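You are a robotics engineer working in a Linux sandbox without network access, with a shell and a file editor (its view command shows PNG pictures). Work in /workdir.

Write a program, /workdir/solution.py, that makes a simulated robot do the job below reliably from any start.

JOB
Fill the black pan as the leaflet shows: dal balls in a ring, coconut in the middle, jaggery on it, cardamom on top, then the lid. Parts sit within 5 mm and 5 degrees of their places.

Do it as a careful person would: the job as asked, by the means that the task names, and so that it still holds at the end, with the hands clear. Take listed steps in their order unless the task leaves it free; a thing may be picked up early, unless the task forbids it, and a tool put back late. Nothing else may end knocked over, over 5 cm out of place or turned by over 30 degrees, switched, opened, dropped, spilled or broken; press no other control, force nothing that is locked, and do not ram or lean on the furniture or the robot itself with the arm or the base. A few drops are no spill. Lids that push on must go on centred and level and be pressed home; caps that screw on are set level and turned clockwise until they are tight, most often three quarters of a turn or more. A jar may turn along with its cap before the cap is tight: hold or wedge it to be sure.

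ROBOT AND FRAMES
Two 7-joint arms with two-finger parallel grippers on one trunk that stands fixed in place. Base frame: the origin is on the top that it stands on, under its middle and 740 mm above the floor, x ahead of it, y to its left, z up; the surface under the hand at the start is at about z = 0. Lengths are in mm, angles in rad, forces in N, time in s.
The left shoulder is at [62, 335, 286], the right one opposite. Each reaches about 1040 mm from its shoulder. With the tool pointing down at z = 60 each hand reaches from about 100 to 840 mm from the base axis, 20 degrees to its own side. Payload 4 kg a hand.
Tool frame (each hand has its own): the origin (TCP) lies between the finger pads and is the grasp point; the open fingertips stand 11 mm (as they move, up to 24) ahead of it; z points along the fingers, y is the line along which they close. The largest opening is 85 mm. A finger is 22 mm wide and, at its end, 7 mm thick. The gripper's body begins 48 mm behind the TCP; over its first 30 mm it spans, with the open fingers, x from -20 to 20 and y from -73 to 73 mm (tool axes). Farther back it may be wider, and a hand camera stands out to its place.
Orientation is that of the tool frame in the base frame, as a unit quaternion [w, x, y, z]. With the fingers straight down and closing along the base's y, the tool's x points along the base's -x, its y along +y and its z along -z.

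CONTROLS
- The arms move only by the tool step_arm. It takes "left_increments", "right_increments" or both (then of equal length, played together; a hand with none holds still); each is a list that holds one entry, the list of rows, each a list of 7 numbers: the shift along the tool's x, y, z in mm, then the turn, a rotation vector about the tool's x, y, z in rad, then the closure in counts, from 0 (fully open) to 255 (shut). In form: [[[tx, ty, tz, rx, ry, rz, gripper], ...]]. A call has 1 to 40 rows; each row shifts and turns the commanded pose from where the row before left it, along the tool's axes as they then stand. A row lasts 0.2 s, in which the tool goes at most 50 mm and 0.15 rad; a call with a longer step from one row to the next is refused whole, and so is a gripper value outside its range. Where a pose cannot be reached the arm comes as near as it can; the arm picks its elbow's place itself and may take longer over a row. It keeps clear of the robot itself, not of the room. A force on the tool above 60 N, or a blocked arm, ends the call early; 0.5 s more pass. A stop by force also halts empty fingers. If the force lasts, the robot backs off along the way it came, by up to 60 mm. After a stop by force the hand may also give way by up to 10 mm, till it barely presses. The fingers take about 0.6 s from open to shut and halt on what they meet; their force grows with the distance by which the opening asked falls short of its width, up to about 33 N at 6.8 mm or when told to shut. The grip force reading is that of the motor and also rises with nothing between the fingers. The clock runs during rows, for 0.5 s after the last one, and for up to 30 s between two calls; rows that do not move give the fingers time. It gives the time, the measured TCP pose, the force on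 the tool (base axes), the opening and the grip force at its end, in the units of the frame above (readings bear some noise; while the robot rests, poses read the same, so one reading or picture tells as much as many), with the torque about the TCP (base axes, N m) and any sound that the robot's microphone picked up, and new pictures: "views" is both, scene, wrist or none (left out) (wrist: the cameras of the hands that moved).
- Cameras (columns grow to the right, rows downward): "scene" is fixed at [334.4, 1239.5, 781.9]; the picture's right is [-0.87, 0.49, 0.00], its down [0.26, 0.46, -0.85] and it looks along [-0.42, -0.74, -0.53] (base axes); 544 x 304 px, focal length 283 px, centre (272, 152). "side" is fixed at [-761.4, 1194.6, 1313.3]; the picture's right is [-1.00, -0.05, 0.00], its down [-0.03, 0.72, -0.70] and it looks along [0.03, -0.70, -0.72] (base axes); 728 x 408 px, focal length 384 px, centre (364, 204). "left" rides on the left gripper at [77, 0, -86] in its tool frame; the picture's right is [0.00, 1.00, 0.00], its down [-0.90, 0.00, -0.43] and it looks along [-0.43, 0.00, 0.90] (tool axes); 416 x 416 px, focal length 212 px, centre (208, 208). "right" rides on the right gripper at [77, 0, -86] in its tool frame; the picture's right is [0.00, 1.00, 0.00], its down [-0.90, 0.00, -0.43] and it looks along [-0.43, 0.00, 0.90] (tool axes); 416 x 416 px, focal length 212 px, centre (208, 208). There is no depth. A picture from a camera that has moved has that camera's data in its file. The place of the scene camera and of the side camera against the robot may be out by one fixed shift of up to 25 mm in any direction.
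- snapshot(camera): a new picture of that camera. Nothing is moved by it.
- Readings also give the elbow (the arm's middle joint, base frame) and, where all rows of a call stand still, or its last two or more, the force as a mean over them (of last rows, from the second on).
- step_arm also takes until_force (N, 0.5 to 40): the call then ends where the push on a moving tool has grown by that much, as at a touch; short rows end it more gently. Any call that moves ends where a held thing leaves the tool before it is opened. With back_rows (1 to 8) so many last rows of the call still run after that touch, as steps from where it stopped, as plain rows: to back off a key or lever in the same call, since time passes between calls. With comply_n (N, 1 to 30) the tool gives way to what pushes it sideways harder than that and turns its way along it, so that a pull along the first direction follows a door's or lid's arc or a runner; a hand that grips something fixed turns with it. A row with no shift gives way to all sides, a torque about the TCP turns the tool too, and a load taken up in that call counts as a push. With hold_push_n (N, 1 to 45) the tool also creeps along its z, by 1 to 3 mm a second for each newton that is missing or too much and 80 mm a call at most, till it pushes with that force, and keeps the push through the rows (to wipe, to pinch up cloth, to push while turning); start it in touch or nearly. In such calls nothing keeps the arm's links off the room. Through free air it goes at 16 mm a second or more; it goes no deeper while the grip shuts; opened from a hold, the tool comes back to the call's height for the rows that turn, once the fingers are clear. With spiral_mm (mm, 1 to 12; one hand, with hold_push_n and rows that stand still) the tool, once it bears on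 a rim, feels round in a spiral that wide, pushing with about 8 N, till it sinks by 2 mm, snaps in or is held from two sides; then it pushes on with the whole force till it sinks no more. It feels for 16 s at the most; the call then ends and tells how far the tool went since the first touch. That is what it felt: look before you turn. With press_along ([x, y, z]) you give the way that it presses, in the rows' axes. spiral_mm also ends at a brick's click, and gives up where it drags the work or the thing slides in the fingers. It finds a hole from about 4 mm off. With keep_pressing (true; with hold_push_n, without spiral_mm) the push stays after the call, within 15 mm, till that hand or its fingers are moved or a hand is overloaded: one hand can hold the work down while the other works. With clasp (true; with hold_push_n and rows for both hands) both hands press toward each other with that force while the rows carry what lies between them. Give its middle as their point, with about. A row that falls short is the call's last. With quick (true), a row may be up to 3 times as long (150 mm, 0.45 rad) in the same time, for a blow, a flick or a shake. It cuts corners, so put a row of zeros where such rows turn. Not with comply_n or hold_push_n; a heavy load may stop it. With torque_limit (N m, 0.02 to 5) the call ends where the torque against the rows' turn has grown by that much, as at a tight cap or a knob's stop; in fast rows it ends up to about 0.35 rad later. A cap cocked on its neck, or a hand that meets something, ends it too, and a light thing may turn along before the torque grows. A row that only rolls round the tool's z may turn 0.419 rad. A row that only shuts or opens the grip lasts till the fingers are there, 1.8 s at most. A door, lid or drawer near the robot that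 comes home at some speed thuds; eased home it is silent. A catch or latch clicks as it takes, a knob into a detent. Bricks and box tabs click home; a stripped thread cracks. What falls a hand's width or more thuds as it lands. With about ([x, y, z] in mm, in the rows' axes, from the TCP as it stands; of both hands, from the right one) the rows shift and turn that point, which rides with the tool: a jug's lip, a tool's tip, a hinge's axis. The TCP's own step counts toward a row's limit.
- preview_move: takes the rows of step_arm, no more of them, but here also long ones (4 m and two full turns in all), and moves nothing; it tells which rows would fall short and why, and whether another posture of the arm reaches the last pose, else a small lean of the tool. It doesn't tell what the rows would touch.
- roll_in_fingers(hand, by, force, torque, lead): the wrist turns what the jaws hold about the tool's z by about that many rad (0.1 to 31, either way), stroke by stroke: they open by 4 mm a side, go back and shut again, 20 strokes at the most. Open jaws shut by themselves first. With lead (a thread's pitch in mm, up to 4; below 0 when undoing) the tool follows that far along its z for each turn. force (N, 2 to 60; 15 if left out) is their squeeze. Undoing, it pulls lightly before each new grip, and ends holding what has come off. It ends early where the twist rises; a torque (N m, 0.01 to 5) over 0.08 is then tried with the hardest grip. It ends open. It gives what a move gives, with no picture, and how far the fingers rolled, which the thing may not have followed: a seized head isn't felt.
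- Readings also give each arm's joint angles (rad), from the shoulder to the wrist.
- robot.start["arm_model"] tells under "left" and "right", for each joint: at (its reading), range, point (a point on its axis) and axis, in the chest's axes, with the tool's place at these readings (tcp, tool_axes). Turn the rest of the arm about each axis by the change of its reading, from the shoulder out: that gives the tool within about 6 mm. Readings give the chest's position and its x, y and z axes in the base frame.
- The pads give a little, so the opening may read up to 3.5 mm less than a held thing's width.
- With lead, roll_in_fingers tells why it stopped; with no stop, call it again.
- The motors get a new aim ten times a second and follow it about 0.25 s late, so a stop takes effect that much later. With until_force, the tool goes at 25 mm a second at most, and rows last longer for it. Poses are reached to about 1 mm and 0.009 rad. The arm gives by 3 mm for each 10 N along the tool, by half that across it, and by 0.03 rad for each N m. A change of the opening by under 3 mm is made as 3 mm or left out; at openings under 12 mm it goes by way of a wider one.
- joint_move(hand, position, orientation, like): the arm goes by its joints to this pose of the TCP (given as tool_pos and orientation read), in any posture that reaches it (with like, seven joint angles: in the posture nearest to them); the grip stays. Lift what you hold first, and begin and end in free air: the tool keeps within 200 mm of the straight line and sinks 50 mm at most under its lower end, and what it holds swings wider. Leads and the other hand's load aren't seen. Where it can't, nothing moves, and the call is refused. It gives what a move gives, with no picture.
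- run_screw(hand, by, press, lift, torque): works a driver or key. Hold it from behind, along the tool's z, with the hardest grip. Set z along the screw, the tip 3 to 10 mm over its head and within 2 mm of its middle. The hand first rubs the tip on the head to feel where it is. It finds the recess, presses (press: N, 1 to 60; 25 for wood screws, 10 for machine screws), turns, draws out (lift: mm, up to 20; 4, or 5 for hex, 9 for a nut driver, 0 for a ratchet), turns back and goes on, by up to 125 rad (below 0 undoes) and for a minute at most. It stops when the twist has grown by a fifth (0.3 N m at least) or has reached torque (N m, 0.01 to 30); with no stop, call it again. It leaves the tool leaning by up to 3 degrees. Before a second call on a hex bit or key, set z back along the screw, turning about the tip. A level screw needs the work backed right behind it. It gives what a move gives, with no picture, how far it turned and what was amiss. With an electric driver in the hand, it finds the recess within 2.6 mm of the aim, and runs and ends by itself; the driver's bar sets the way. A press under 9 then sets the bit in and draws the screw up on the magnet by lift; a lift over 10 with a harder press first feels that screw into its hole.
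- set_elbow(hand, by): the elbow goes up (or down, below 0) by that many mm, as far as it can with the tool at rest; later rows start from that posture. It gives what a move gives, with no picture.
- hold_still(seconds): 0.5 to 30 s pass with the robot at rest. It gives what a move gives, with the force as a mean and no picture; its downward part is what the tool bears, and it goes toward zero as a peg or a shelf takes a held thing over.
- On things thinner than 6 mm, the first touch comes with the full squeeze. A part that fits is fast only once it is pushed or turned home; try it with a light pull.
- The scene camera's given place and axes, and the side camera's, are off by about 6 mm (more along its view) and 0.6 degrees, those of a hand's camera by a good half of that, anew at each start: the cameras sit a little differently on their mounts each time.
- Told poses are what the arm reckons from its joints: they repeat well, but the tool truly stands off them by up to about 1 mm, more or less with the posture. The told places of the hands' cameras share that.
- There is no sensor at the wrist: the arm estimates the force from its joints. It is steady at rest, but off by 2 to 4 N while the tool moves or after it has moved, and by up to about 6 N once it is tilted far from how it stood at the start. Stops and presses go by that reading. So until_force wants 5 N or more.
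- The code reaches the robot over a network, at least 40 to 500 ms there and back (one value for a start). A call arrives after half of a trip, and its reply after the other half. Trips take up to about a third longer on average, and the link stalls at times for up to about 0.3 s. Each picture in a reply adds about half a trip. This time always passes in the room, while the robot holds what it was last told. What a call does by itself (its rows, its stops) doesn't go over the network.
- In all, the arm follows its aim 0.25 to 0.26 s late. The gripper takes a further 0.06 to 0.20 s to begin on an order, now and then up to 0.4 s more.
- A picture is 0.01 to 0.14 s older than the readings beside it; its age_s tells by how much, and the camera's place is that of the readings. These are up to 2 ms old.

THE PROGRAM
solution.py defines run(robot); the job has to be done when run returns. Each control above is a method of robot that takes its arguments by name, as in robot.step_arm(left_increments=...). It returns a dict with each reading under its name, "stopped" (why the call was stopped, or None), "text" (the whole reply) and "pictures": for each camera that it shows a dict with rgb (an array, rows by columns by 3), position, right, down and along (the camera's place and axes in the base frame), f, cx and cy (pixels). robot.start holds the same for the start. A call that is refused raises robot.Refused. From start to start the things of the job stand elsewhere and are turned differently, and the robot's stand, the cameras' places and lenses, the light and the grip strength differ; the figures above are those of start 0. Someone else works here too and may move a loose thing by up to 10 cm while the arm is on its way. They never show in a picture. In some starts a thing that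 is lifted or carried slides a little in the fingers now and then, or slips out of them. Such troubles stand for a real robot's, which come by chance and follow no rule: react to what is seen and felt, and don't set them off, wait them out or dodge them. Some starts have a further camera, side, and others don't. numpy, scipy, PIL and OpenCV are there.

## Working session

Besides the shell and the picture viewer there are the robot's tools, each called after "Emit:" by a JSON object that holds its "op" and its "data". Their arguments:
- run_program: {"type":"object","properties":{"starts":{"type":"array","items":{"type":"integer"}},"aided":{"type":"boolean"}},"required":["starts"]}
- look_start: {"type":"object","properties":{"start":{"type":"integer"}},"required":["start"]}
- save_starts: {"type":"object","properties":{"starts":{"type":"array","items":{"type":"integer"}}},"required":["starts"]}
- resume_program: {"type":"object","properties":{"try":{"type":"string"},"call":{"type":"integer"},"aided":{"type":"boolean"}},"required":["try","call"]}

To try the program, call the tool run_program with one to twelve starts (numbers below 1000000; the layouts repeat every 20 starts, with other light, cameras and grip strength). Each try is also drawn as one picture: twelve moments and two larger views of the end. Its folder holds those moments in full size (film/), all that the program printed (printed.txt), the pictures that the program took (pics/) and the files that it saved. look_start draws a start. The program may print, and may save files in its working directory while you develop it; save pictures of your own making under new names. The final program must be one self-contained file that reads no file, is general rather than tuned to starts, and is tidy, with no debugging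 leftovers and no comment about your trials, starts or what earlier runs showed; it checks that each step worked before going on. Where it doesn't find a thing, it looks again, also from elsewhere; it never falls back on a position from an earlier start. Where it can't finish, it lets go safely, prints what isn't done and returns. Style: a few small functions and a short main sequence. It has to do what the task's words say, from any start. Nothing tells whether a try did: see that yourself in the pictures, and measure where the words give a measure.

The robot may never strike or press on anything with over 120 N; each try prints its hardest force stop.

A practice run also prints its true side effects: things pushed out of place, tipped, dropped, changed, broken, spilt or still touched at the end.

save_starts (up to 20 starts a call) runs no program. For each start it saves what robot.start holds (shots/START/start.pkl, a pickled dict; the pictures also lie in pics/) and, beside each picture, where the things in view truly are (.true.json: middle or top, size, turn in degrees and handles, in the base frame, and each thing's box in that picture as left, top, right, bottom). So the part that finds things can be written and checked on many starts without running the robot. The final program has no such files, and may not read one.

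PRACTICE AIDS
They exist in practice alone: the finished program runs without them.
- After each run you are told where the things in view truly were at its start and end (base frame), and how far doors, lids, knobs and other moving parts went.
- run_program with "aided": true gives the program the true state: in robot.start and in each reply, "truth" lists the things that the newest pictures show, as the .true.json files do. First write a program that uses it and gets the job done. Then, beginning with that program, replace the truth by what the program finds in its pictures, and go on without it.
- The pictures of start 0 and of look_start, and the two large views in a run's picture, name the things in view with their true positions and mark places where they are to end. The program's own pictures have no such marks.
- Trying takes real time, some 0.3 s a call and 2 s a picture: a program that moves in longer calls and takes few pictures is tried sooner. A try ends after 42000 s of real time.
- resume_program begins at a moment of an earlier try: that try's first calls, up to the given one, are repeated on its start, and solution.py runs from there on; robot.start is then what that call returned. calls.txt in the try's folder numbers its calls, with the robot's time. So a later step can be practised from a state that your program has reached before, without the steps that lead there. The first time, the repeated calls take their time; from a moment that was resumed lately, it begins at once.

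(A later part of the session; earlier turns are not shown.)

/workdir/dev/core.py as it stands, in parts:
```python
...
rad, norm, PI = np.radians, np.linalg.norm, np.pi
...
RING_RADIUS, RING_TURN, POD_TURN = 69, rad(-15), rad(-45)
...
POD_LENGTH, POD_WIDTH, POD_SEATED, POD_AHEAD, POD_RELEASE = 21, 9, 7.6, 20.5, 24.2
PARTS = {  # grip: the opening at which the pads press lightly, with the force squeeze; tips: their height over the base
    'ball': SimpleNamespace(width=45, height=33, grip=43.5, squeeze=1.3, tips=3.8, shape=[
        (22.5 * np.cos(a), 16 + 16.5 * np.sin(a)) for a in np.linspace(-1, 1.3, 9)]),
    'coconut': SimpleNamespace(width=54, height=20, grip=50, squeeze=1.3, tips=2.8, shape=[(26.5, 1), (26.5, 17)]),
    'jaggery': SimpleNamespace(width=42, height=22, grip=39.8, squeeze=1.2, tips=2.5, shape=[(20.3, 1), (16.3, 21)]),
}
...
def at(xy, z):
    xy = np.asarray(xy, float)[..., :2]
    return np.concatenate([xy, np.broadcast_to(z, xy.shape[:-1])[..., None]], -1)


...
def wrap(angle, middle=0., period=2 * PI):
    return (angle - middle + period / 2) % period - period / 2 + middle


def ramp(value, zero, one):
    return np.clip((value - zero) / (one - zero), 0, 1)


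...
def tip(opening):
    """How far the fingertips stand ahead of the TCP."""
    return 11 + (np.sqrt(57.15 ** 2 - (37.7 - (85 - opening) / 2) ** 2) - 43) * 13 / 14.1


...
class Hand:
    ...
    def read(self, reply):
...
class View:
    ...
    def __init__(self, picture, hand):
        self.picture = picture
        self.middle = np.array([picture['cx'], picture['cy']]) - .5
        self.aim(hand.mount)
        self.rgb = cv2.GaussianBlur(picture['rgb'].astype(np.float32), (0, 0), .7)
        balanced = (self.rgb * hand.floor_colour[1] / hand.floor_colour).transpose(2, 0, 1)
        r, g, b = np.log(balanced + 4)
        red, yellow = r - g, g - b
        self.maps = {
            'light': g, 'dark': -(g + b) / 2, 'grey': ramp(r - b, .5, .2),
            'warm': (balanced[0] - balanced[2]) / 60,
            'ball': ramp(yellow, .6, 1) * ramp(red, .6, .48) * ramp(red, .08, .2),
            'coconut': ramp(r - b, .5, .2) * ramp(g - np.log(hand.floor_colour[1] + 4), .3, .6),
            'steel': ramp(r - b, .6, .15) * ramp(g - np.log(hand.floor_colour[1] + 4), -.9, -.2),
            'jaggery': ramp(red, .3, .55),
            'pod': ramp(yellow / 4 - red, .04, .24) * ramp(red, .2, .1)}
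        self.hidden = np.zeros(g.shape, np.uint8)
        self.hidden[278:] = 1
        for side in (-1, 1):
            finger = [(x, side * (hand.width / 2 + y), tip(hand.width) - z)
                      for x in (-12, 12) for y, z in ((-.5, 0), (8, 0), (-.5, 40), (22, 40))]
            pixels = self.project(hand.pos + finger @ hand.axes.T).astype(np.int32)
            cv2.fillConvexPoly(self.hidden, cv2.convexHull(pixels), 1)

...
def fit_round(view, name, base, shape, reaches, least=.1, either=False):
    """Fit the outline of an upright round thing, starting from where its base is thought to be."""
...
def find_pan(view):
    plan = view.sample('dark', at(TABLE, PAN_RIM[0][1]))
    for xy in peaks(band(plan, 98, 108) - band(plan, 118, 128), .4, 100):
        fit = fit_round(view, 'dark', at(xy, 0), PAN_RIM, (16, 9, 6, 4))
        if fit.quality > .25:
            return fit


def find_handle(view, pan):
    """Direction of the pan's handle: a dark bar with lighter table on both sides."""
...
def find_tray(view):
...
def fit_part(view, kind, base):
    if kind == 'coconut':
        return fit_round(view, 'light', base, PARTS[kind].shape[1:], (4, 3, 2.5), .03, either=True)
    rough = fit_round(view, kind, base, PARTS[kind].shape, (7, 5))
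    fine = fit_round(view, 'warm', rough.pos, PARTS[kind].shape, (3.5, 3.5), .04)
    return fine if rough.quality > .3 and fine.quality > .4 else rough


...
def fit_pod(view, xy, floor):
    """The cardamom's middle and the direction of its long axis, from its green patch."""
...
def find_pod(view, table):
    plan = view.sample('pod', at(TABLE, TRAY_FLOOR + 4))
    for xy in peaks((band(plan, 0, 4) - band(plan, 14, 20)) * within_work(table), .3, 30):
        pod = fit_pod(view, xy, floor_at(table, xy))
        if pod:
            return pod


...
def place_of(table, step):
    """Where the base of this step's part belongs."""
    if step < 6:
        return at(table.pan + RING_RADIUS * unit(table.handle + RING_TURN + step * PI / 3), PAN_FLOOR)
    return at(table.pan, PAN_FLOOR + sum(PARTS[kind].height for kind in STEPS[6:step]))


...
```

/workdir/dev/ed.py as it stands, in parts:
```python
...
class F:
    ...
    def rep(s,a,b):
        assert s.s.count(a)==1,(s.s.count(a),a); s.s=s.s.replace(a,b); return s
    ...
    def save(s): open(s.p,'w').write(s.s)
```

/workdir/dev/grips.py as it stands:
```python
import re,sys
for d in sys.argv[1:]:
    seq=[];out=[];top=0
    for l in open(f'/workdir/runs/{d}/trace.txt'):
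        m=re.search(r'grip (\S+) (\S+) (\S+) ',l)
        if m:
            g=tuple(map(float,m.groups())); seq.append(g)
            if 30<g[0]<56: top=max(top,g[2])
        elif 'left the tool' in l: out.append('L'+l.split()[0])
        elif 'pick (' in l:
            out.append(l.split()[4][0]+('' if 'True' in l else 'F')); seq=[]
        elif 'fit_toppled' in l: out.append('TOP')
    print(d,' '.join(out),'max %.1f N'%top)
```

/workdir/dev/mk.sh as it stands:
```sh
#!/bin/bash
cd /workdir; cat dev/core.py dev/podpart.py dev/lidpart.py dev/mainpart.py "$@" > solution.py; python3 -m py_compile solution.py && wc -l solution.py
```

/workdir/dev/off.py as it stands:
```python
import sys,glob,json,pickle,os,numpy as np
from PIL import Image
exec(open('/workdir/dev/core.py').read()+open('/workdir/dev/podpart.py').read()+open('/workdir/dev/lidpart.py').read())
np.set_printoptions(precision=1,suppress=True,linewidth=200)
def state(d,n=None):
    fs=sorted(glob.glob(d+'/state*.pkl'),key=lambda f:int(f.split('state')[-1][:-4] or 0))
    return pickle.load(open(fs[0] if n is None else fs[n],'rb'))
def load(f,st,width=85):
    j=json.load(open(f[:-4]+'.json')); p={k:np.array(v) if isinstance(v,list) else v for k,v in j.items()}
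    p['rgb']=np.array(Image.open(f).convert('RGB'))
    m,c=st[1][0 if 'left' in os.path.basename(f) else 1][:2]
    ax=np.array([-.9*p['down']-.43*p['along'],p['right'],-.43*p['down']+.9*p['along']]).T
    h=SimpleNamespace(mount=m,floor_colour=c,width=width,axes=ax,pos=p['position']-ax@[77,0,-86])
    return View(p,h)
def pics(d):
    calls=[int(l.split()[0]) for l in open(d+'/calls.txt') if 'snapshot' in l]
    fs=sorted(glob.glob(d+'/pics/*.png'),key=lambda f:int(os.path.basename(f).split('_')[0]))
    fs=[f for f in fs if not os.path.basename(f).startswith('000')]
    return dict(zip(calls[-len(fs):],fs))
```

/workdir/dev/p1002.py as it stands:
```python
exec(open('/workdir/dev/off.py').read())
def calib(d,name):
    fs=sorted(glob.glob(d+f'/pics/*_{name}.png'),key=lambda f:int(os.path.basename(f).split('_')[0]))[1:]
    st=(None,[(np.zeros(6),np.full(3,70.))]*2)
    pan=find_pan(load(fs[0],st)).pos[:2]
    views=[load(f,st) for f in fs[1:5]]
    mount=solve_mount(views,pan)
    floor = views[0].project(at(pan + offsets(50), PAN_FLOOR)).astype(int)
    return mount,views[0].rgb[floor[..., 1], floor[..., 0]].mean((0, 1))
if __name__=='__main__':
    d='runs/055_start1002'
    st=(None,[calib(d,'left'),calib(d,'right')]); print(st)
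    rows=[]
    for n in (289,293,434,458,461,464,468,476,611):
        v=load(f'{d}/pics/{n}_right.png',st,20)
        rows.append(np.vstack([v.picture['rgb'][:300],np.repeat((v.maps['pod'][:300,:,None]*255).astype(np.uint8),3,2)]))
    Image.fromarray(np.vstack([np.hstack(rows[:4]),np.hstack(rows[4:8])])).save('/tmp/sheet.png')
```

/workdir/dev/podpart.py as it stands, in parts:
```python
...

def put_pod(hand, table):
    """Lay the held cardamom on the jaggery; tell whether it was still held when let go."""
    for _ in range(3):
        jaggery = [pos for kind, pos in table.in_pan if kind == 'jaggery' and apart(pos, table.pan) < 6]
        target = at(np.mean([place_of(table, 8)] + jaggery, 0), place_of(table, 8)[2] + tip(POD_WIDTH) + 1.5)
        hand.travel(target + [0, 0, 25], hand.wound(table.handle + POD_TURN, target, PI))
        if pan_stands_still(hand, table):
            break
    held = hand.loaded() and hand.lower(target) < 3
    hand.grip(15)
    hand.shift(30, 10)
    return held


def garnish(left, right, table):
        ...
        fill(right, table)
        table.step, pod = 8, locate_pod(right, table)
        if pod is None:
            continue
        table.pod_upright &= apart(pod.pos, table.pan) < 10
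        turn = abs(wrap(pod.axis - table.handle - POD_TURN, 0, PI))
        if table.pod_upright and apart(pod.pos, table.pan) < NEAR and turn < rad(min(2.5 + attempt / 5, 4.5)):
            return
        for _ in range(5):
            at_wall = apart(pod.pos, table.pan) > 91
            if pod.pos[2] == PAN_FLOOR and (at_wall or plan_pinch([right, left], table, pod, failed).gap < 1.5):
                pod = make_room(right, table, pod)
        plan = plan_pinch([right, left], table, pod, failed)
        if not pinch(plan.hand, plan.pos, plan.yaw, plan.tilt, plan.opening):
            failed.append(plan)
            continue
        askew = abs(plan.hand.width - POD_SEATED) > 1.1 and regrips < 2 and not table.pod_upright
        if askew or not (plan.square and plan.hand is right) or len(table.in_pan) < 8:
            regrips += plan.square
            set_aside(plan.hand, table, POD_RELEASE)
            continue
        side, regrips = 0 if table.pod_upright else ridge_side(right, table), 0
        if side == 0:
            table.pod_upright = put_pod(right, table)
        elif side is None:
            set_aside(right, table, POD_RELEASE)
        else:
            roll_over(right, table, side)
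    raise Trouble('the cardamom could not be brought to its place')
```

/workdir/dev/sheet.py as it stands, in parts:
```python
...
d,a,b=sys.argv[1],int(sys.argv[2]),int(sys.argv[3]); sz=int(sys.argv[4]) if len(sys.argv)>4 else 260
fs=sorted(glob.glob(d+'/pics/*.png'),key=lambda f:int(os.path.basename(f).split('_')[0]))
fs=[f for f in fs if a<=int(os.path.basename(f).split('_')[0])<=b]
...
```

View /tmp/sheet.png

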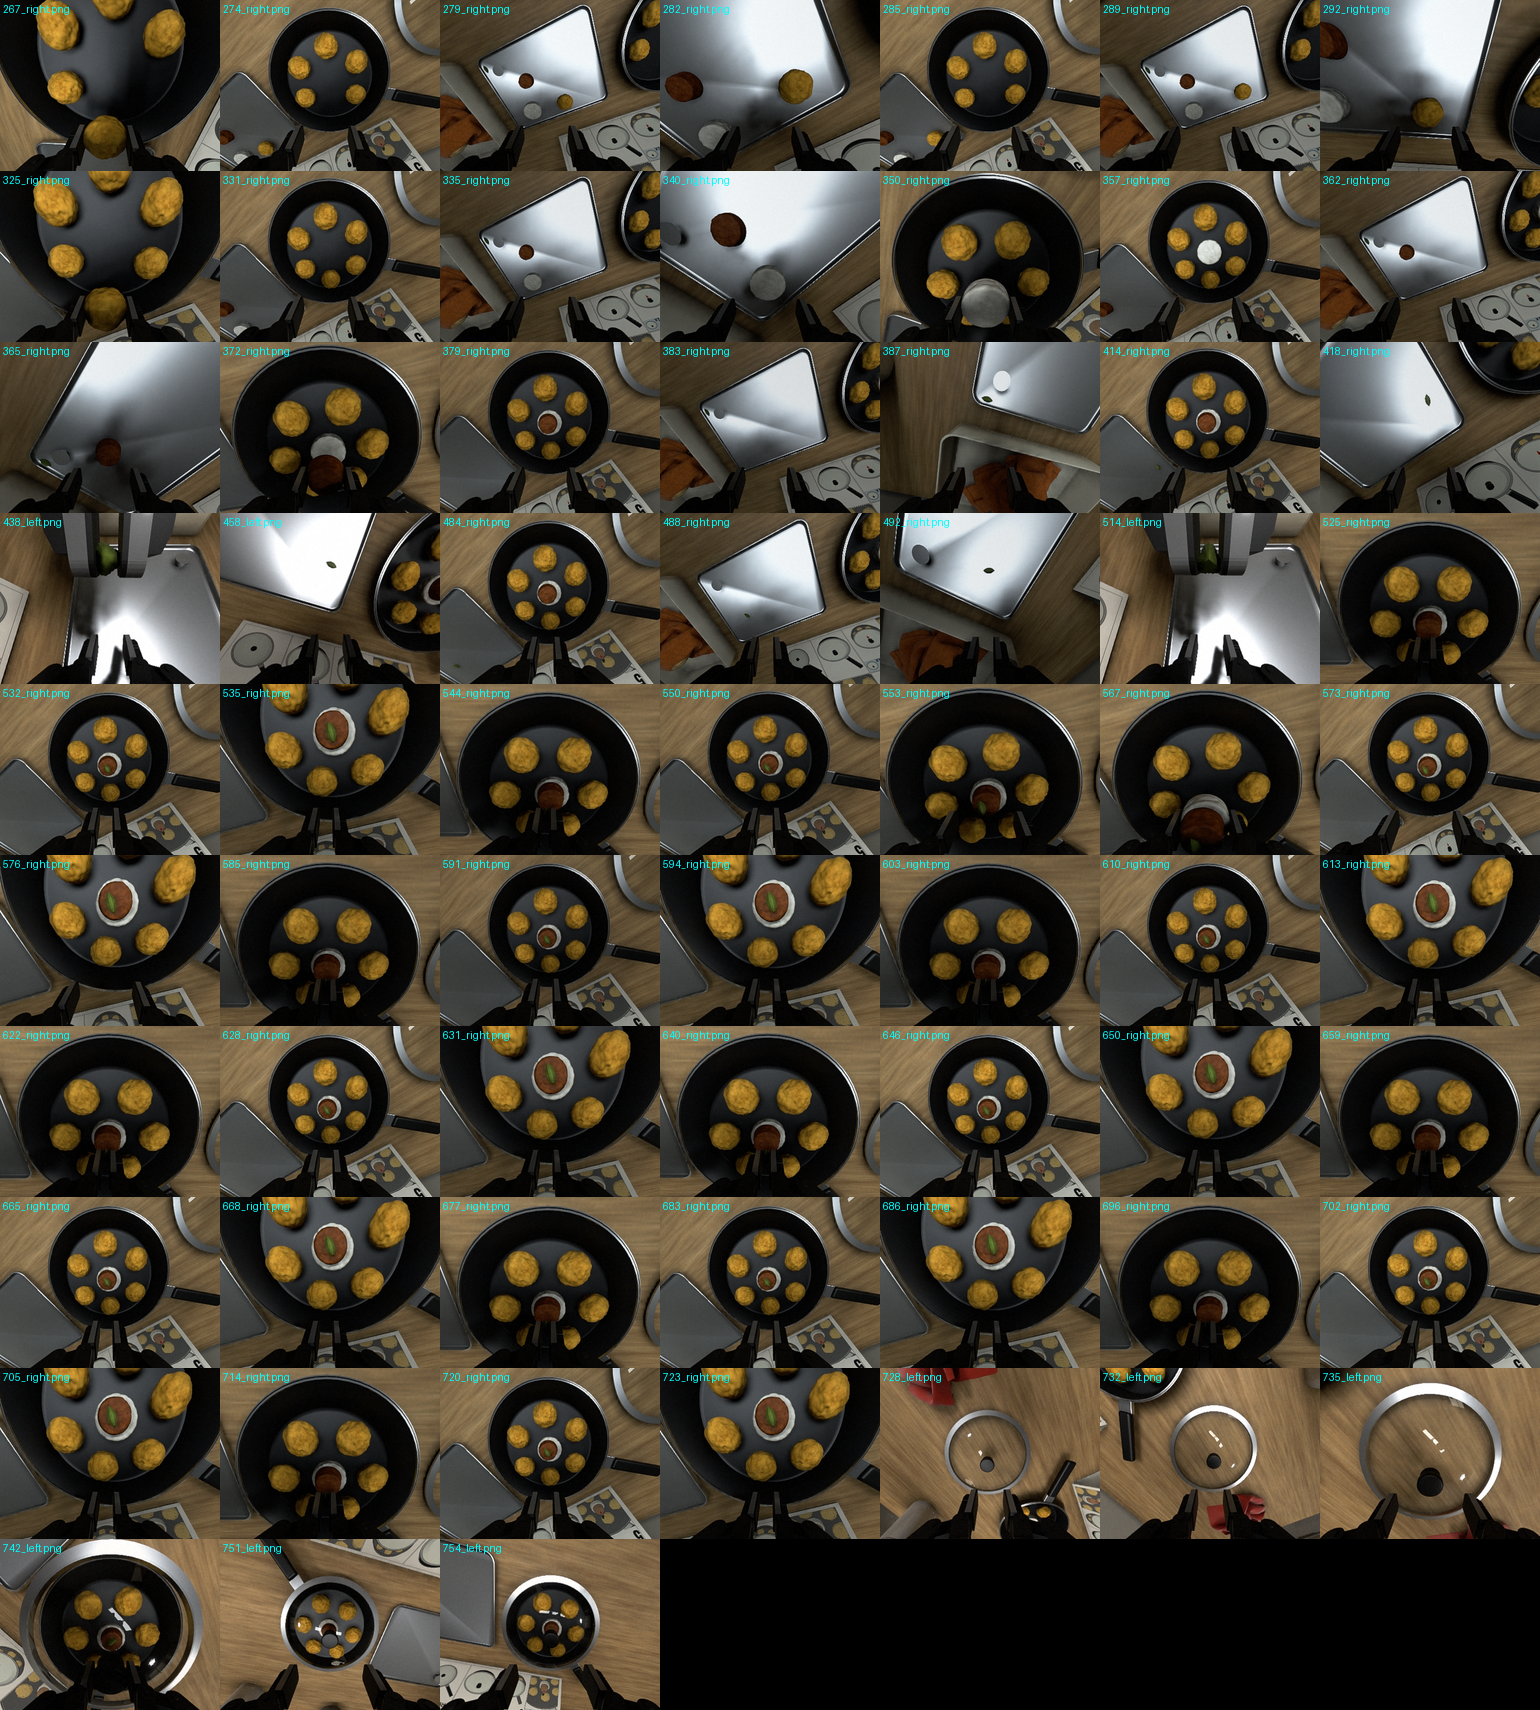

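```bash
cd /workdir; cat > /tmp/c.py <<'EOF'
__name__='x'
exec(open('/workdir/dev/p1002.py').read())
d='runs/055_start1010'
st=(None,[calib(d,'left'),calib(d,'right')]); print(st)
for a,b in ((379,None),(414,None),(484,None),(532,535),(550,None),(573,576),(591,594),(610,613),(628,631),(646,650),(665,668),(683,686),(702,705),(720,723)):
    v=load(f'{d}/pics/{a}_right.png',st,15)
    pan=find_pan(v).pos[:2]; h=find_handle(v,pan)
    j=fit_part(v,'jaggery',at(pan,24.9)); c=fit_round(v,'light',at(pan,4.9),PARTS['coconut'].shape[1:],(14,7,3))
    s=f'{a} pan {pan} h {np.degrees(h):.1f} jag {j.pos[:2]-pan} coc {c.pos[:2]-pan}'
    if b:
        w=load(f'{d}/pics/{b}_right.png',st,15); p=fit_pod(w,pan,46.9); p=fit_pod(w,p.pos,46.9)
        j2=fit_part(w,'jaggery',at(pan,24.9))
        s+=f' pod {p.pos[:2]-pan} {np.degrees(wrap(p.axis-h-POD_TURN,0,PI)):.1f} jag2 {j2.pos[:2]-pan}'
    print(s)
EOF
python3 /tmp/c.py
```

```text
(None, [(array([-1.4,  0.7,  7.5,  0. , -0. , -0. ]), array([66.4, 66.7, 68.1], dtype=float32)), (array([ 3.3, -1.1,  2. , -0. , -0. ,  0. ]), array([52.1, 55.1, 57.6], dtype=float32))])
379 pan [375.6  88.5] h 44.7 jag [-2. -2.] coc [-0.  1.]
414 pan [375.4  88.5] h 44.7 jag [-1.7 -2.2] coc [0.2 0.9]
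484 pan [375.3  88.2] h 44.8 jag [-1.8 -1.9] coc [0.  1.1]
532 pan [375.6  88.4] h 44.7 jag [-1.8 -2.1] coc [0.1 1.1] pod [ 0.2 -3.2] -0.3 jag2 [-2.8 -0.8]
550 pan [375.1  88.5] h 44.8 jag [-1.6  2. ] coc [0.2 4.6]
573 pan [375.2  88.7] h 44.8 jag [-0.7 -3.7] coc [ 1.2 -0.9] pod [ 0.3 -9. ] -1.0 jag2 [-1.1 -2.4]
591 pan [375.8  88.7] h 44.8 jag [-0.7 -3.6] coc [ 1.3 -0.8] pod [-1.2 -4. ] -0.3 jag2 [-1.9 -3.1]
610 pan [375.2  88.3] h 44.8 jag [-0.5 -3.8] coc [ 1.3 -0.9] pod [-0.3 -3.2] -0.4 jag2 [-1.1 -2.2]
628 pan [375.7  88.5] h 44.8 jag [-0.7 -3.7] coc [ 1.3 -1. ] pod [-2.  -3.8] -0.0 jag2 [-1.4 -3.1]
646 pan [375.2  88.5] h 44.8 jag [-0.7 -3.7] coc [ 1.3 -1. ] pod [-0.4 -4.8] -0.1 jag2 [-1.  -3.1]
665 pan [375.4  88.6] h 44.8 jag [-0.7 -3.9] coc [ 1.2 -0.9] pod [-0.4 -3.8] -0.3 jag2 [-1.4 -2.9]
683 pan [375.6  88.3] h 44.8 jag [-0.7 -3.9] coc [ 1.3 -0.9] pod [-0.8 -3.2] 0.3 jag2 [-1.6 -2.5]
702 pan [375.2  88.3] h 44.8 jag [-0.6 -1. ] coc [1.3 1.7] pod [-0.5 -3.8] -0.3 jag2 [-1.2  0.5]
720 pan [375.2  88.6] h 44.8 jag [-0.5 -0.9] coc [1.3 1.8] pod [-0.1 -2.4] -0.1 jag2 [-1.2 -0.3]
```

```bash
cd /workdir; cat > /tmp/c.py <<'EOF'
__name__='x'
exec(open('/workdir/dev/p1002.py').read())
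from multiprocessing import Pool
def one(d):
    try: st=(None,[calib(d,'left'),calib(d,'right')])
    except Exception as e: return d,'fail'
    out=[];sat=[]
    for f in sorted(glob.glob(d+'/pics/*.png')):
        if os.path.basename(f).startswith('000'): continue
        v=load(f,st,15); m=(v.maps['pod']>.85)&(v.hidden==0)
        n,lab,stats,_=cv2.connectedComponentsWithStats(m.astype(np.uint8))
        for i in range(1,n):
            if stats[i,4]>40:
                px=v.rgb[lab==i]; out.append((np.percentile(px.max(1),95),np.percentile(px.min(1),95),os.path.basename(f)))
        mx=v.rgb.max(-1); top=np.percentile(mx,99.9)
        if (mx>top-6).mean()>.03: sat.append(np.median(v.rgb[mx>top-6],0))
    sat=np.array(sat)
    return d,max(out)[::2],max(o[1] for o in out), (sat[sat.max(1).argsort()[:2]] if len(sat) else None)
import builtins
for d in sorted(glob.glob('runs/05[45]_*')):
    r=one(d); print(*[str(x).replace('\n','') for x in r])
EOF
python3 /tmp/c.py 2>&1 | tail -30
```

```text
Traceback (most recent call last):
  File "/tmp/c.py", line 21, in <module>
    r=one(d); print(*[str(x).replace('\n','') for x in r])
  File "/tmp/c.py", line 10, in one
    v=load(f,st,15); m=(v.maps['pod']>.85)&(v.hidden==0)
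  File "<string>", line 14, in load
  File "<string>", line 253, in __init__
  File "<string>", line 276, in aim
TypeError: 'NoneType' object is not subscriptable
```

```bash
cd /workdir; sed -i 's/^    return mount,views/    if mount is None: print("no mount at first attempt",d,name); mount=np.zeros(6)\n    return mount,views/' dev/p1002.py; python3 /tmp/c.py 2>&1 | tail -34
```

```text
no mount at first attempt runs/054_start100 left
runs/054_start100 (np.float32(114.395515), '412_right.png') 42.052353 [[251.8 237.  229.9] [252.9 238.1 231.1]]
runs/054_start102 (np.float32(110.97273), '360_right.png') 45.272247 [[254.6 254.6 254.6] [254.6 254.6 254.7]]
runs/054_start104 (np.float32(104.69385), '409_right.png') 42.316647 [[230.9 233.6 233.3] [232.7 235.3 235. ]]
runs/054_start106 (np.float32(124.87917), '339_right.png') 49.549263 [[210.9 213.7 215.9] [218.8 221.7 224.2]]
runs/054_start108 (np.float32(107.148026), '391_right.png') 51.311367 [[239.1 235.9 234.2] [239.8 236.5 234.9]]
runs/054_start111 (np.float32(164.77127), '359_right.png') 62.08961 [[231.8 240.1 243.3] [233.7 242.  245.2]]
runs/054_start112 (np.float32(103.83174), '361_right.png') 36.572723 [[229.6 228.2 223.2] [232.2 227.5 227. ]]
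runs/054_start113 (np.float32(108.805466), '530_right.png') 53.62783 [[224.8 236.5 242.3] [223.8 236.  243.4]]
runs/054_start115 (np.float32(113.29369), '366_right.png') 45.039597 [[218.1 225.6 229.9] [254.3 254.4 254.2]]
runs/054_start116 (np.float32(98.79763), '518_right.png') 38.74666 [[225.5 222.6 223.1] [231.7 228.7 229.3]]
runs/054_start117 (np.float32(107.335785), '399_right.png') 44.448196 [[229.5 232.1 229.8] [231.3 234.1 231.9]]
runs/054_start119 (np.float32(108.082924), '347_right.png') 47.671875 [[229.6 231.2 235.9] [245.4 247.1 252. ]]
no mount at first attempt runs/055_start1000 left
runs/055_start1000 (np.float32(118.35639), '401_right.png') 45.081257 [[234.7 239.  234.3] [235.5 239.7 235. ]]
runs/055_start1002 (np.float32(133.55069), '582_right.png') 61.67344 [[254.4 253.7 243.1] [254.5 253.9 246.2]]
runs/055_start1004 (np.float32(148.3052), '387_right.png') 63.629517 [[250.5 240.4 231.5] [254.8 244.5 235.1]]
runs/055_start1006 (np.float32(112.306046), '373_right.png') 43.988235 [[236.8 236.4 231.8] [239.3 239.  234.2]]
runs/055_start1008 (np.float32(131.00558), '417_right.png') 59.399963 [[250.1 248.9 248.1] [254.3 253.9 253.3]]
runs/055_start1010 (np.float32(123.26104), '576_right.png') 54.03469 [[216.6 221.3 223.7] [220.4 225.  227.3]]
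runs/055_start1012 (np.float32(103.266266), '362_right.png') 37.79589 [[251.1 245.2 238.6] [252.5 246.5 240.1]]
runs/055_start1014 (np.float32(254.99794), '522_right.png') 73.11219 [[237.7 238.4 239.4] [244.6 245.4 246.6]]
runs/055_start1016 (np.float32(140.0674), '494_right.png') 70.241104 [[230.1 230.5 231.4] [231.8 232.3 233.2]]
runs/055_start1018 (np.float32(107.45871), '371_right.png') 41.195248 [[231.1 235.3 238.2] [232.3 236.5 239.6]]
```

```bash
cd /workdir; cat dev/ed.py | head -20; cat dev/mk.sh; cat > /tmp/e.py <<'EOF'
import sys; sys.path.insert(0,'/workdir/dev')
from ed import F
F('core.py').rep("""        red, yellow = r - g, g - b
""","""        red, yellow = r - g, g - b
        glare = ramp(self.rgb.max(-1), 175, 205)  # where the picture is blown out, its colours are false
""").rep("""ramp(red, .2, .1)}""","""ramp(red, .2, .1) * (1 - glare)}""").save()
F('podpart.py').rep('''def put_pod(hand, table):
    """Lay the held cardamom on the jaggery; tell whether it was still held when let go."""
''','''def put_pod(hand, table, allowance):
    """Lay the held cardamom on the jaggery, aiming off by the allowance; tell whether it was still held when let go."""
''').rep("""        target = at(np.mean([place_of(table, 8)] + jaggery, 0), place_of(table, 8)[2] + tip(POD_WIDTH) + 1.5)
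""","""        middle = np.mean([place_of(table, 8)] + jaggery, 0)[:2]
        target = at(middle + allowance, place_of(table, 8)[2] + tip(POD_WIDTH) + 1.5)
""").rep("""            return
        for _ in range(5):
            at_wall""","""            return
        allowance = np.clip((table.pan - pod.pos[:2]) / 2, -2, 2) * table.pod_upright
        for _ in range(5):
            at_wall""").rep("put_pod(right, table)","put_pod(right, table, allowance)").save()
EOF
python3 /tmp/e.py; cat > /tmp/c.py <<'EOF'
__name__='x'
exec(open('/workdir/dev/p1002.py').read())
d='runs/055_start1002'
st=(None,[calib(d,'left'),calib(d,'right')])
t=SimpleNamespace(pan=np.array([365.,29]),tray=None)
t.tray=find_tray(load(f'{d}/pics/434_right.png',st))
for n in (289,293,434,438,458,461,464,468,472,476,506,611,632,651):
    v=load(f'{d}/pics/{n}_right.png',st,20); p=find_pod(v,t)
    print(n,p and (p.pos,round(np.degrees(p.axis),1)))
EOF
python3 /tmp/c.py
```

```text
import sys
class F:
    def __init__(s,p): s.p='/workdir/dev/'+p; s.s=open(s.p).read()
    def rep(s,a,b):
        assert s.s.count(a)==1,(s.s.count(a),a); s.s=s.s.replace(a,b); return s
    def between(s,a,b,new):
        i=s.s.index(a); j=s.s.index(b,i) if b else len(s.s); s.s=s.s[:i]+new+s.s[j:]; return s
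    def save(s): open(s.p,'w').write(s.s)
#!/bin/bash
cd /workdir; cat dev/core.py dev/podpart.py dev/lidpart.py dev/mainpart.py "$@" > solution.py; python3 -m py_compile solution.py && wc -l solution.py
289 None
293 None
434 (array([ 335.1, -380.6,    4.2]), np.float64(53.8))
438 (array([ 335. , -381.5,    4.2]), np.float64(50.9))
458 (array([ 399.6, -150.4,    4.2]), np.float64(14.0))
461 (array([ 400. , -152.3,    4.2]), np.float64(16.5))
464 (array([ 399.5, -152.5,    4.2]), np.float64(18.0))
468 (array([ 399.3, -152.5,    4.2]), np.float64(5.8))
472 None
476 (array([ 399.2, -151.3,    4.2]), np.float64(12.4))
506 (array([ 399. , -152.6,    4.2]), np.float64(16.4))
611 None
632 None
651 None
```

```bash
cd /workdir; cat dev/lidpart.py; cat dev/trace.py; cat dev/sum.sh
```

```text
# ---------------------------------------------------------------- the lid

def follow_pan(view, table):
    """Keep track of the pan by its ring of balls, which shows through the glass."""
    balls = np.array([pos[:2] for pos in find_parts(view, 'ball', table) if apart(pos, table.pan) < 190]).reshape(-1, 2)
    ring = np.array([place_of(table, step)[:2] for step in range(6)])
    shifts = (balls[:, None] - ring).reshape(-1, 2)
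    agreeing = max((shifts[apart(shifts, shift) < 6] for shift in sorted(shifts, key=norm)), key=len, default=[])
    if len(agreeing) >= 3 and norm(agreeing.mean(0)) > 4:
        table.pan = table.pan + agreeing.mean(0)


def locate_lid(hand, table, likely):
    for xy in [likely[:2], *table.pan + [(0, 170), (0, 320), (0, 0), (110, 300), (-110, 300), (0, 420)]]:
        views = [hand.look_at(xy, 240, hand.bearing(xy) + rad(turn), 90) for turn in (230, 50)]
        if apart(xy, table.pan) < 50:
            follow_pan(views[1], table)
        lid = find_lid(views)
        if lid:
            return lid
    raise Trouble('the lid was not found')


def take_lid(hand, table, lid):
    """Take the lid by its knob, lift it over the pan's rim and level it; tell whether it came along."""
    yaw = (hand.bearing(lid.pos) + hand.bearing(table.pan)) / 2 + rad(70)
    axes = rot(*lid.tilt, 0) @ frame(yaw)
    hand.opening = 70
    hand.travel(lid.pos - axes[:, 2] * KNOB_GRIP + [0, 0, 42], yaw, tilt_of(axes, yaw))
    fit = fit_lid([hand.look()], lid.pos, lid.tilt)
    if fit.quality < .25 or apart(fit.pos, lid.pos) > 8:
        return False
    if hand.lower(fit.pos - axes[:, 2] * KNOB_GRIP) < 8:
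        hand.grip(0)
    hand.move(at(hand.pos, LID_SEATED + KNOB_GRIP + 35), yaw, hand.tilt, 20)
    hand.move(hand.pos)
    return hand.width > 20 and hand.holding


def set_lid(hand, table, rest=None):
    """Carry the lid to the pan, or to its resting place, see how it hangs, and let it down until it bears."""
    hand.move(at(table.pan if rest is None else rest, hand.pos[2]), step=25)
    view = hand.look()
    if rest is None:
        follow_pan(view, table)
    hanging = hand.pos - [0, 0, KNOB_GRIP]
    held = max((fit_lid([view], hanging, reaches=reaches) for reaches in ((8, 5, 4), (14, 8, 4))), key=lambda fit: fit.quality)
    middle, level = (held.pos, rot(*held.tilt, 0).T) if held.quality > .4 else (hanging, np.eye(3))
    target = (at(table.pan, LID_SEATED) if rest is None else rest) + level @ (hand.pos - middle)
    hand.move(at(target, hand.pos[2]), hand.yaw, tilt_of(level @ hand.axes, hand.yaw), 15)
    if hand.width > 20:
        hand.move(target + [0, 0, 18], hand.yaw, hand.tilt, 15)
        hand.lower(target - [0, 0, 3])


def cover(hand, table):
    """Put the lid on. If it comes to lie askew it is taken off again, for the filling to be checked."""
    lid = locate_lid(hand, table, table.pan + (0, 290))
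    rest, askew = at(lid.pos, LID_LYING), False
    for _ in range(8):
        likely = lid.pos
        if take_lid(hand, table, lid):
            set_lid(hand, table, rest if askew else None)
            likely = hand.pos
        hand.grip(70)
        hand.move(at(hand.pos, 190), hand.yaw, hand.tilt, 20)
        lid = locate_lid(hand, table, likely)
        on_pan = lid.pos[2] > LID_LYING + 8
        if askew and not on_pan:
            return False
        if not askew and apart(lid.pos, table.pan) < NEAR_ENOUGH and abs(lid.pos[2] - LID_SEATED) < 2.8 and not lid.tilt.any():
            return True
        askew = on_pan
    raise Trouble('the lid could not be seated')


# ---- development tracing
import functools, pickle, os
np.set_printoptions(precision=1, suppress=True, linewidth=220)
OUT = open('trace.txt', 'w', buffering=1); DEPTH = [0]; CALLS = [0]
def fmt(v):
    if isinstance(v, Hand): return v.name[0].upper()
    if isinstance(v, View): return 'view'
    if isinstance(v, SimpleNamespace):
        return 'T' if hasattr(v, 'strays') else '<' + ' '.join(f'{k}={fmt(x)}' for k, x in vars(v).items() if k != 'points') + '>'
    if isinstance(v, (float, np.floating)): return f'{v:.2f}'
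    if isinstance(v, (list, tuple)): return '(' + ' '.join(map(fmt, v))[:400] + ')'
    return str(v)[:80].replace('\n', ' ')
def say(*a): print(CALLS[0], ' ' * DEPTH[0], *map(fmt, a), file=OUT)
def traced(f):
    @functools.wraps(f)
    def g(*a, **k):
        DEPTH[0] += 1
        try: r = f(*a, **k)
        finally: DEPTH[0] -= 1
        if f.__name__ != 'survey_pan': say(f.__name__, [x for x in a if not isinstance(x, (View, list)) and np.size(x) < 4 and not (f.__name__ == 'plan_pinch' and isinstance(x, SimpleNamespace))], '->', r)
        if f.__name__ in ('pod_from_above',) and 'truth' in LAST[0]: say('   truth', str(truth()))
        if f.__name__ == 'survey_pan':
            t = a[1]; say('   pan', t.pan, np.degrees(t.handle), 'off', np.array([min(99, miss(t, s)) for s in range(8)]), t.strays or '')
            pickle.dump((t, [(h.mount, h.floor_colour, h.yaw, h.opening) for h in HANDS], CALLS[0]), open(f'state{CALLS[0]}.pkl', 'wb'))
        return r
    return g
for _n in 'solve_mount survey_pan choose_part pick put make_room locate_pod locate_lid take_lid set_lid cover pod_from_above plan_pinch ridge_side roll_over put_pod set_aside tip_over fit_toppled draw_inward'.split():
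    if _n in globals() and _n != 'fit_part': globals()[_n] = traced(globals()[_n])
HANDS = []
_init, _play, _move, _grip, _look = Hand.__init__, Hand.play, Hand.move, Hand.grip, Hand.look
def __init(s, *a): _init(s, *a); HANDS.append(s)
def _wrapcall(robot, name):
    f = getattr(robot, name)
    def g(**k):
        try: r = f(**k)
        except robot.Refused as e: say('REFUSED', name, str(e)[:80], str(e)[80:160]); raise
        CALLS[0] += 1; g.last = LAST[0] = r
        if 0: say('REACH', [l[50:200] for l in r['text'].split('\n') if 'out of reach' in l][0][-75:], HANDS[0].pos, HANDS[1].pos)
        if name == 'set_elbow': say('elbow', k['hand'][0], J3.get(k['hand']), r[k['hand'] + '_joint angles'][2])
        if name == 'joint_move' and (np.abs(np.array(r[k['hand'] + '_joint angles']) - k['like']).max() > .35): say('swivel', k['hand'][0], np.array(k['like']), np.array(r[k['hand'] + '_joint angles']))
        if 'right_elbow' in r and r['right_elbow'][1] < HANDS[1].home[1] - 45 and CALLS[0] > 9: say('ELBOW OUT', np.array(r['right_elbow']))
        for h in ('left', 'right'): J3[h] = r[h + '_joint angles'][2] if h + '_joint angles' in r else J3.get(h)
        tr = r.get('truth') or []
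        for t in tr: SEEN[t['name']] = t
        b = [t for t in tr if 'dal ball' in t['name']]
        if len(b) == 6: SEEN['balls'] = b
        if r.get('stopped'): say('STOP', r['stopped'][15:85])
        return r
    return g
SEEN = {}; LAST = [None]; J3 = {}
def __move(s, pos, *a, **k):
    r = _move(s, pos, *a, **k)
    if not r: say('short', s, pos, s.pos - pos, str(k))
    return r
def __grip(s, w): _grip(s, w); say('grip', w, s.width, LAST[0][s.name + '_gripper_force'], s.pos, round(np.degrees(s.yaw)), 'j3', LAST[0][s.name + '_joint angles'][2])
Hand.__init__, Hand.move, Hand.grip = __init, __move, __grip
_run = run
def run(robot):
    R = SimpleNamespace(start=robot.start, Refused=robot.Refused, **{n: _wrapcall(robot, n) for n in ('step_arm', 'snapshot', 'joint_move', 'set_elbow')})
    (globals().get('dev_run') or _run)(R)
    if 'black puran pan' in SEEN and 'balls' in SEEN:
        p = SEEN['black puran pan']; h = rad(p['yaw'] + 135); c = np.array(p['centre'][:2]) - 49.5 * unit(h)
        ring = c + 69 * unit(h - rad(15) + np.arange(6) * PI / 3)
        B = np.array([b['centre'] for b in SEEN['balls']])
        o = 'balls ' + ' '.join('%.1f' % apart(B, q).min() for q in ring) + ' z%d t%d' % (B[:, 2].max(), max(b['tilt'] for b in SEEN['balls']))
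        for n in ('coconut cake', 'jaggery block', 'large cardamom', 'glass lid'):
            t = SEEN.get(n)
            if t: o += ' | %s %.1f z%d t%d' % (n.split()[n[0] in 'lg'][:3], apart(t['centre'], c), t['centre'][2], t['tilt']) + (' y%d' % wrap(t['yaw'] - p['yaw'], 0, 180) if n[0] in 'lg' else '')
        print('SCORE', o, file=OUT)

def resume(robot, path):
    left, right = Hand(robot, 'left'), Hand(robot, 'right')
    left.other, right.other = right, left
    table, hands, CALLS[0] = pickle.load(open(path, 'rb'))
    if table.tray: right.home[1] = table.tray.pos[1] - 280
    for h, s in zip((left, right), hands): h.mount, h.floor_colour, h.yaw, h.opening = s
    if not hasattr(table, 'pod_upright'): table.pod_upright = False
    if not hasattr(table, 'undisturbed'): table.undisturbed = [p for _, p in table.in_pan + table.loose]
    if not hasattr(table, 'pod'): table.pod = None
    if not hasattr(table, 'taken'): table.taken = Counter(k for k, _ in table.in_pan)
    return left, right, table
def find_state(robot):
    import glob
    p = np.array(robot.start['right_tool_pos'])
    want = open('/workdir/dev/resume.txt').read().strip()
    return resume(robot, '/workdir/runs/' + want)
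def truth(name='cardamom'):
    t = [t for t in LAST[0].get('truth', []) if name in t['name']]
    return (t[0]['centre'], t[0]['yaw'], t[0]['tilt']) if t else None
#!/bin/bash
cd /workdir/runs; for d in $1_*; do python3 ../dev/grips.py $d; echo " pinches $(grep -c plan_pinch $d/trace.txt) rolls $(grep -c roll_over $d/trace.txt) lids $(grep -c take_lid $d/trace.txt)$(grep -h SCORE $d/trace.txt | sed 's/ z22 t0//; s/ z15 t0//; s/ z36 t0//; s/ z51 t0//; s/ z76 t0//; s/SCORE//')"; grep -E "ELBOW|REFUSED|blocked|limit" $d/trace.txt | head -3 | cut -c1-120; done
```

```bash
cd /workdir; dev/mk.sh dev/trace.py
```

```text
1303 solution.py
```

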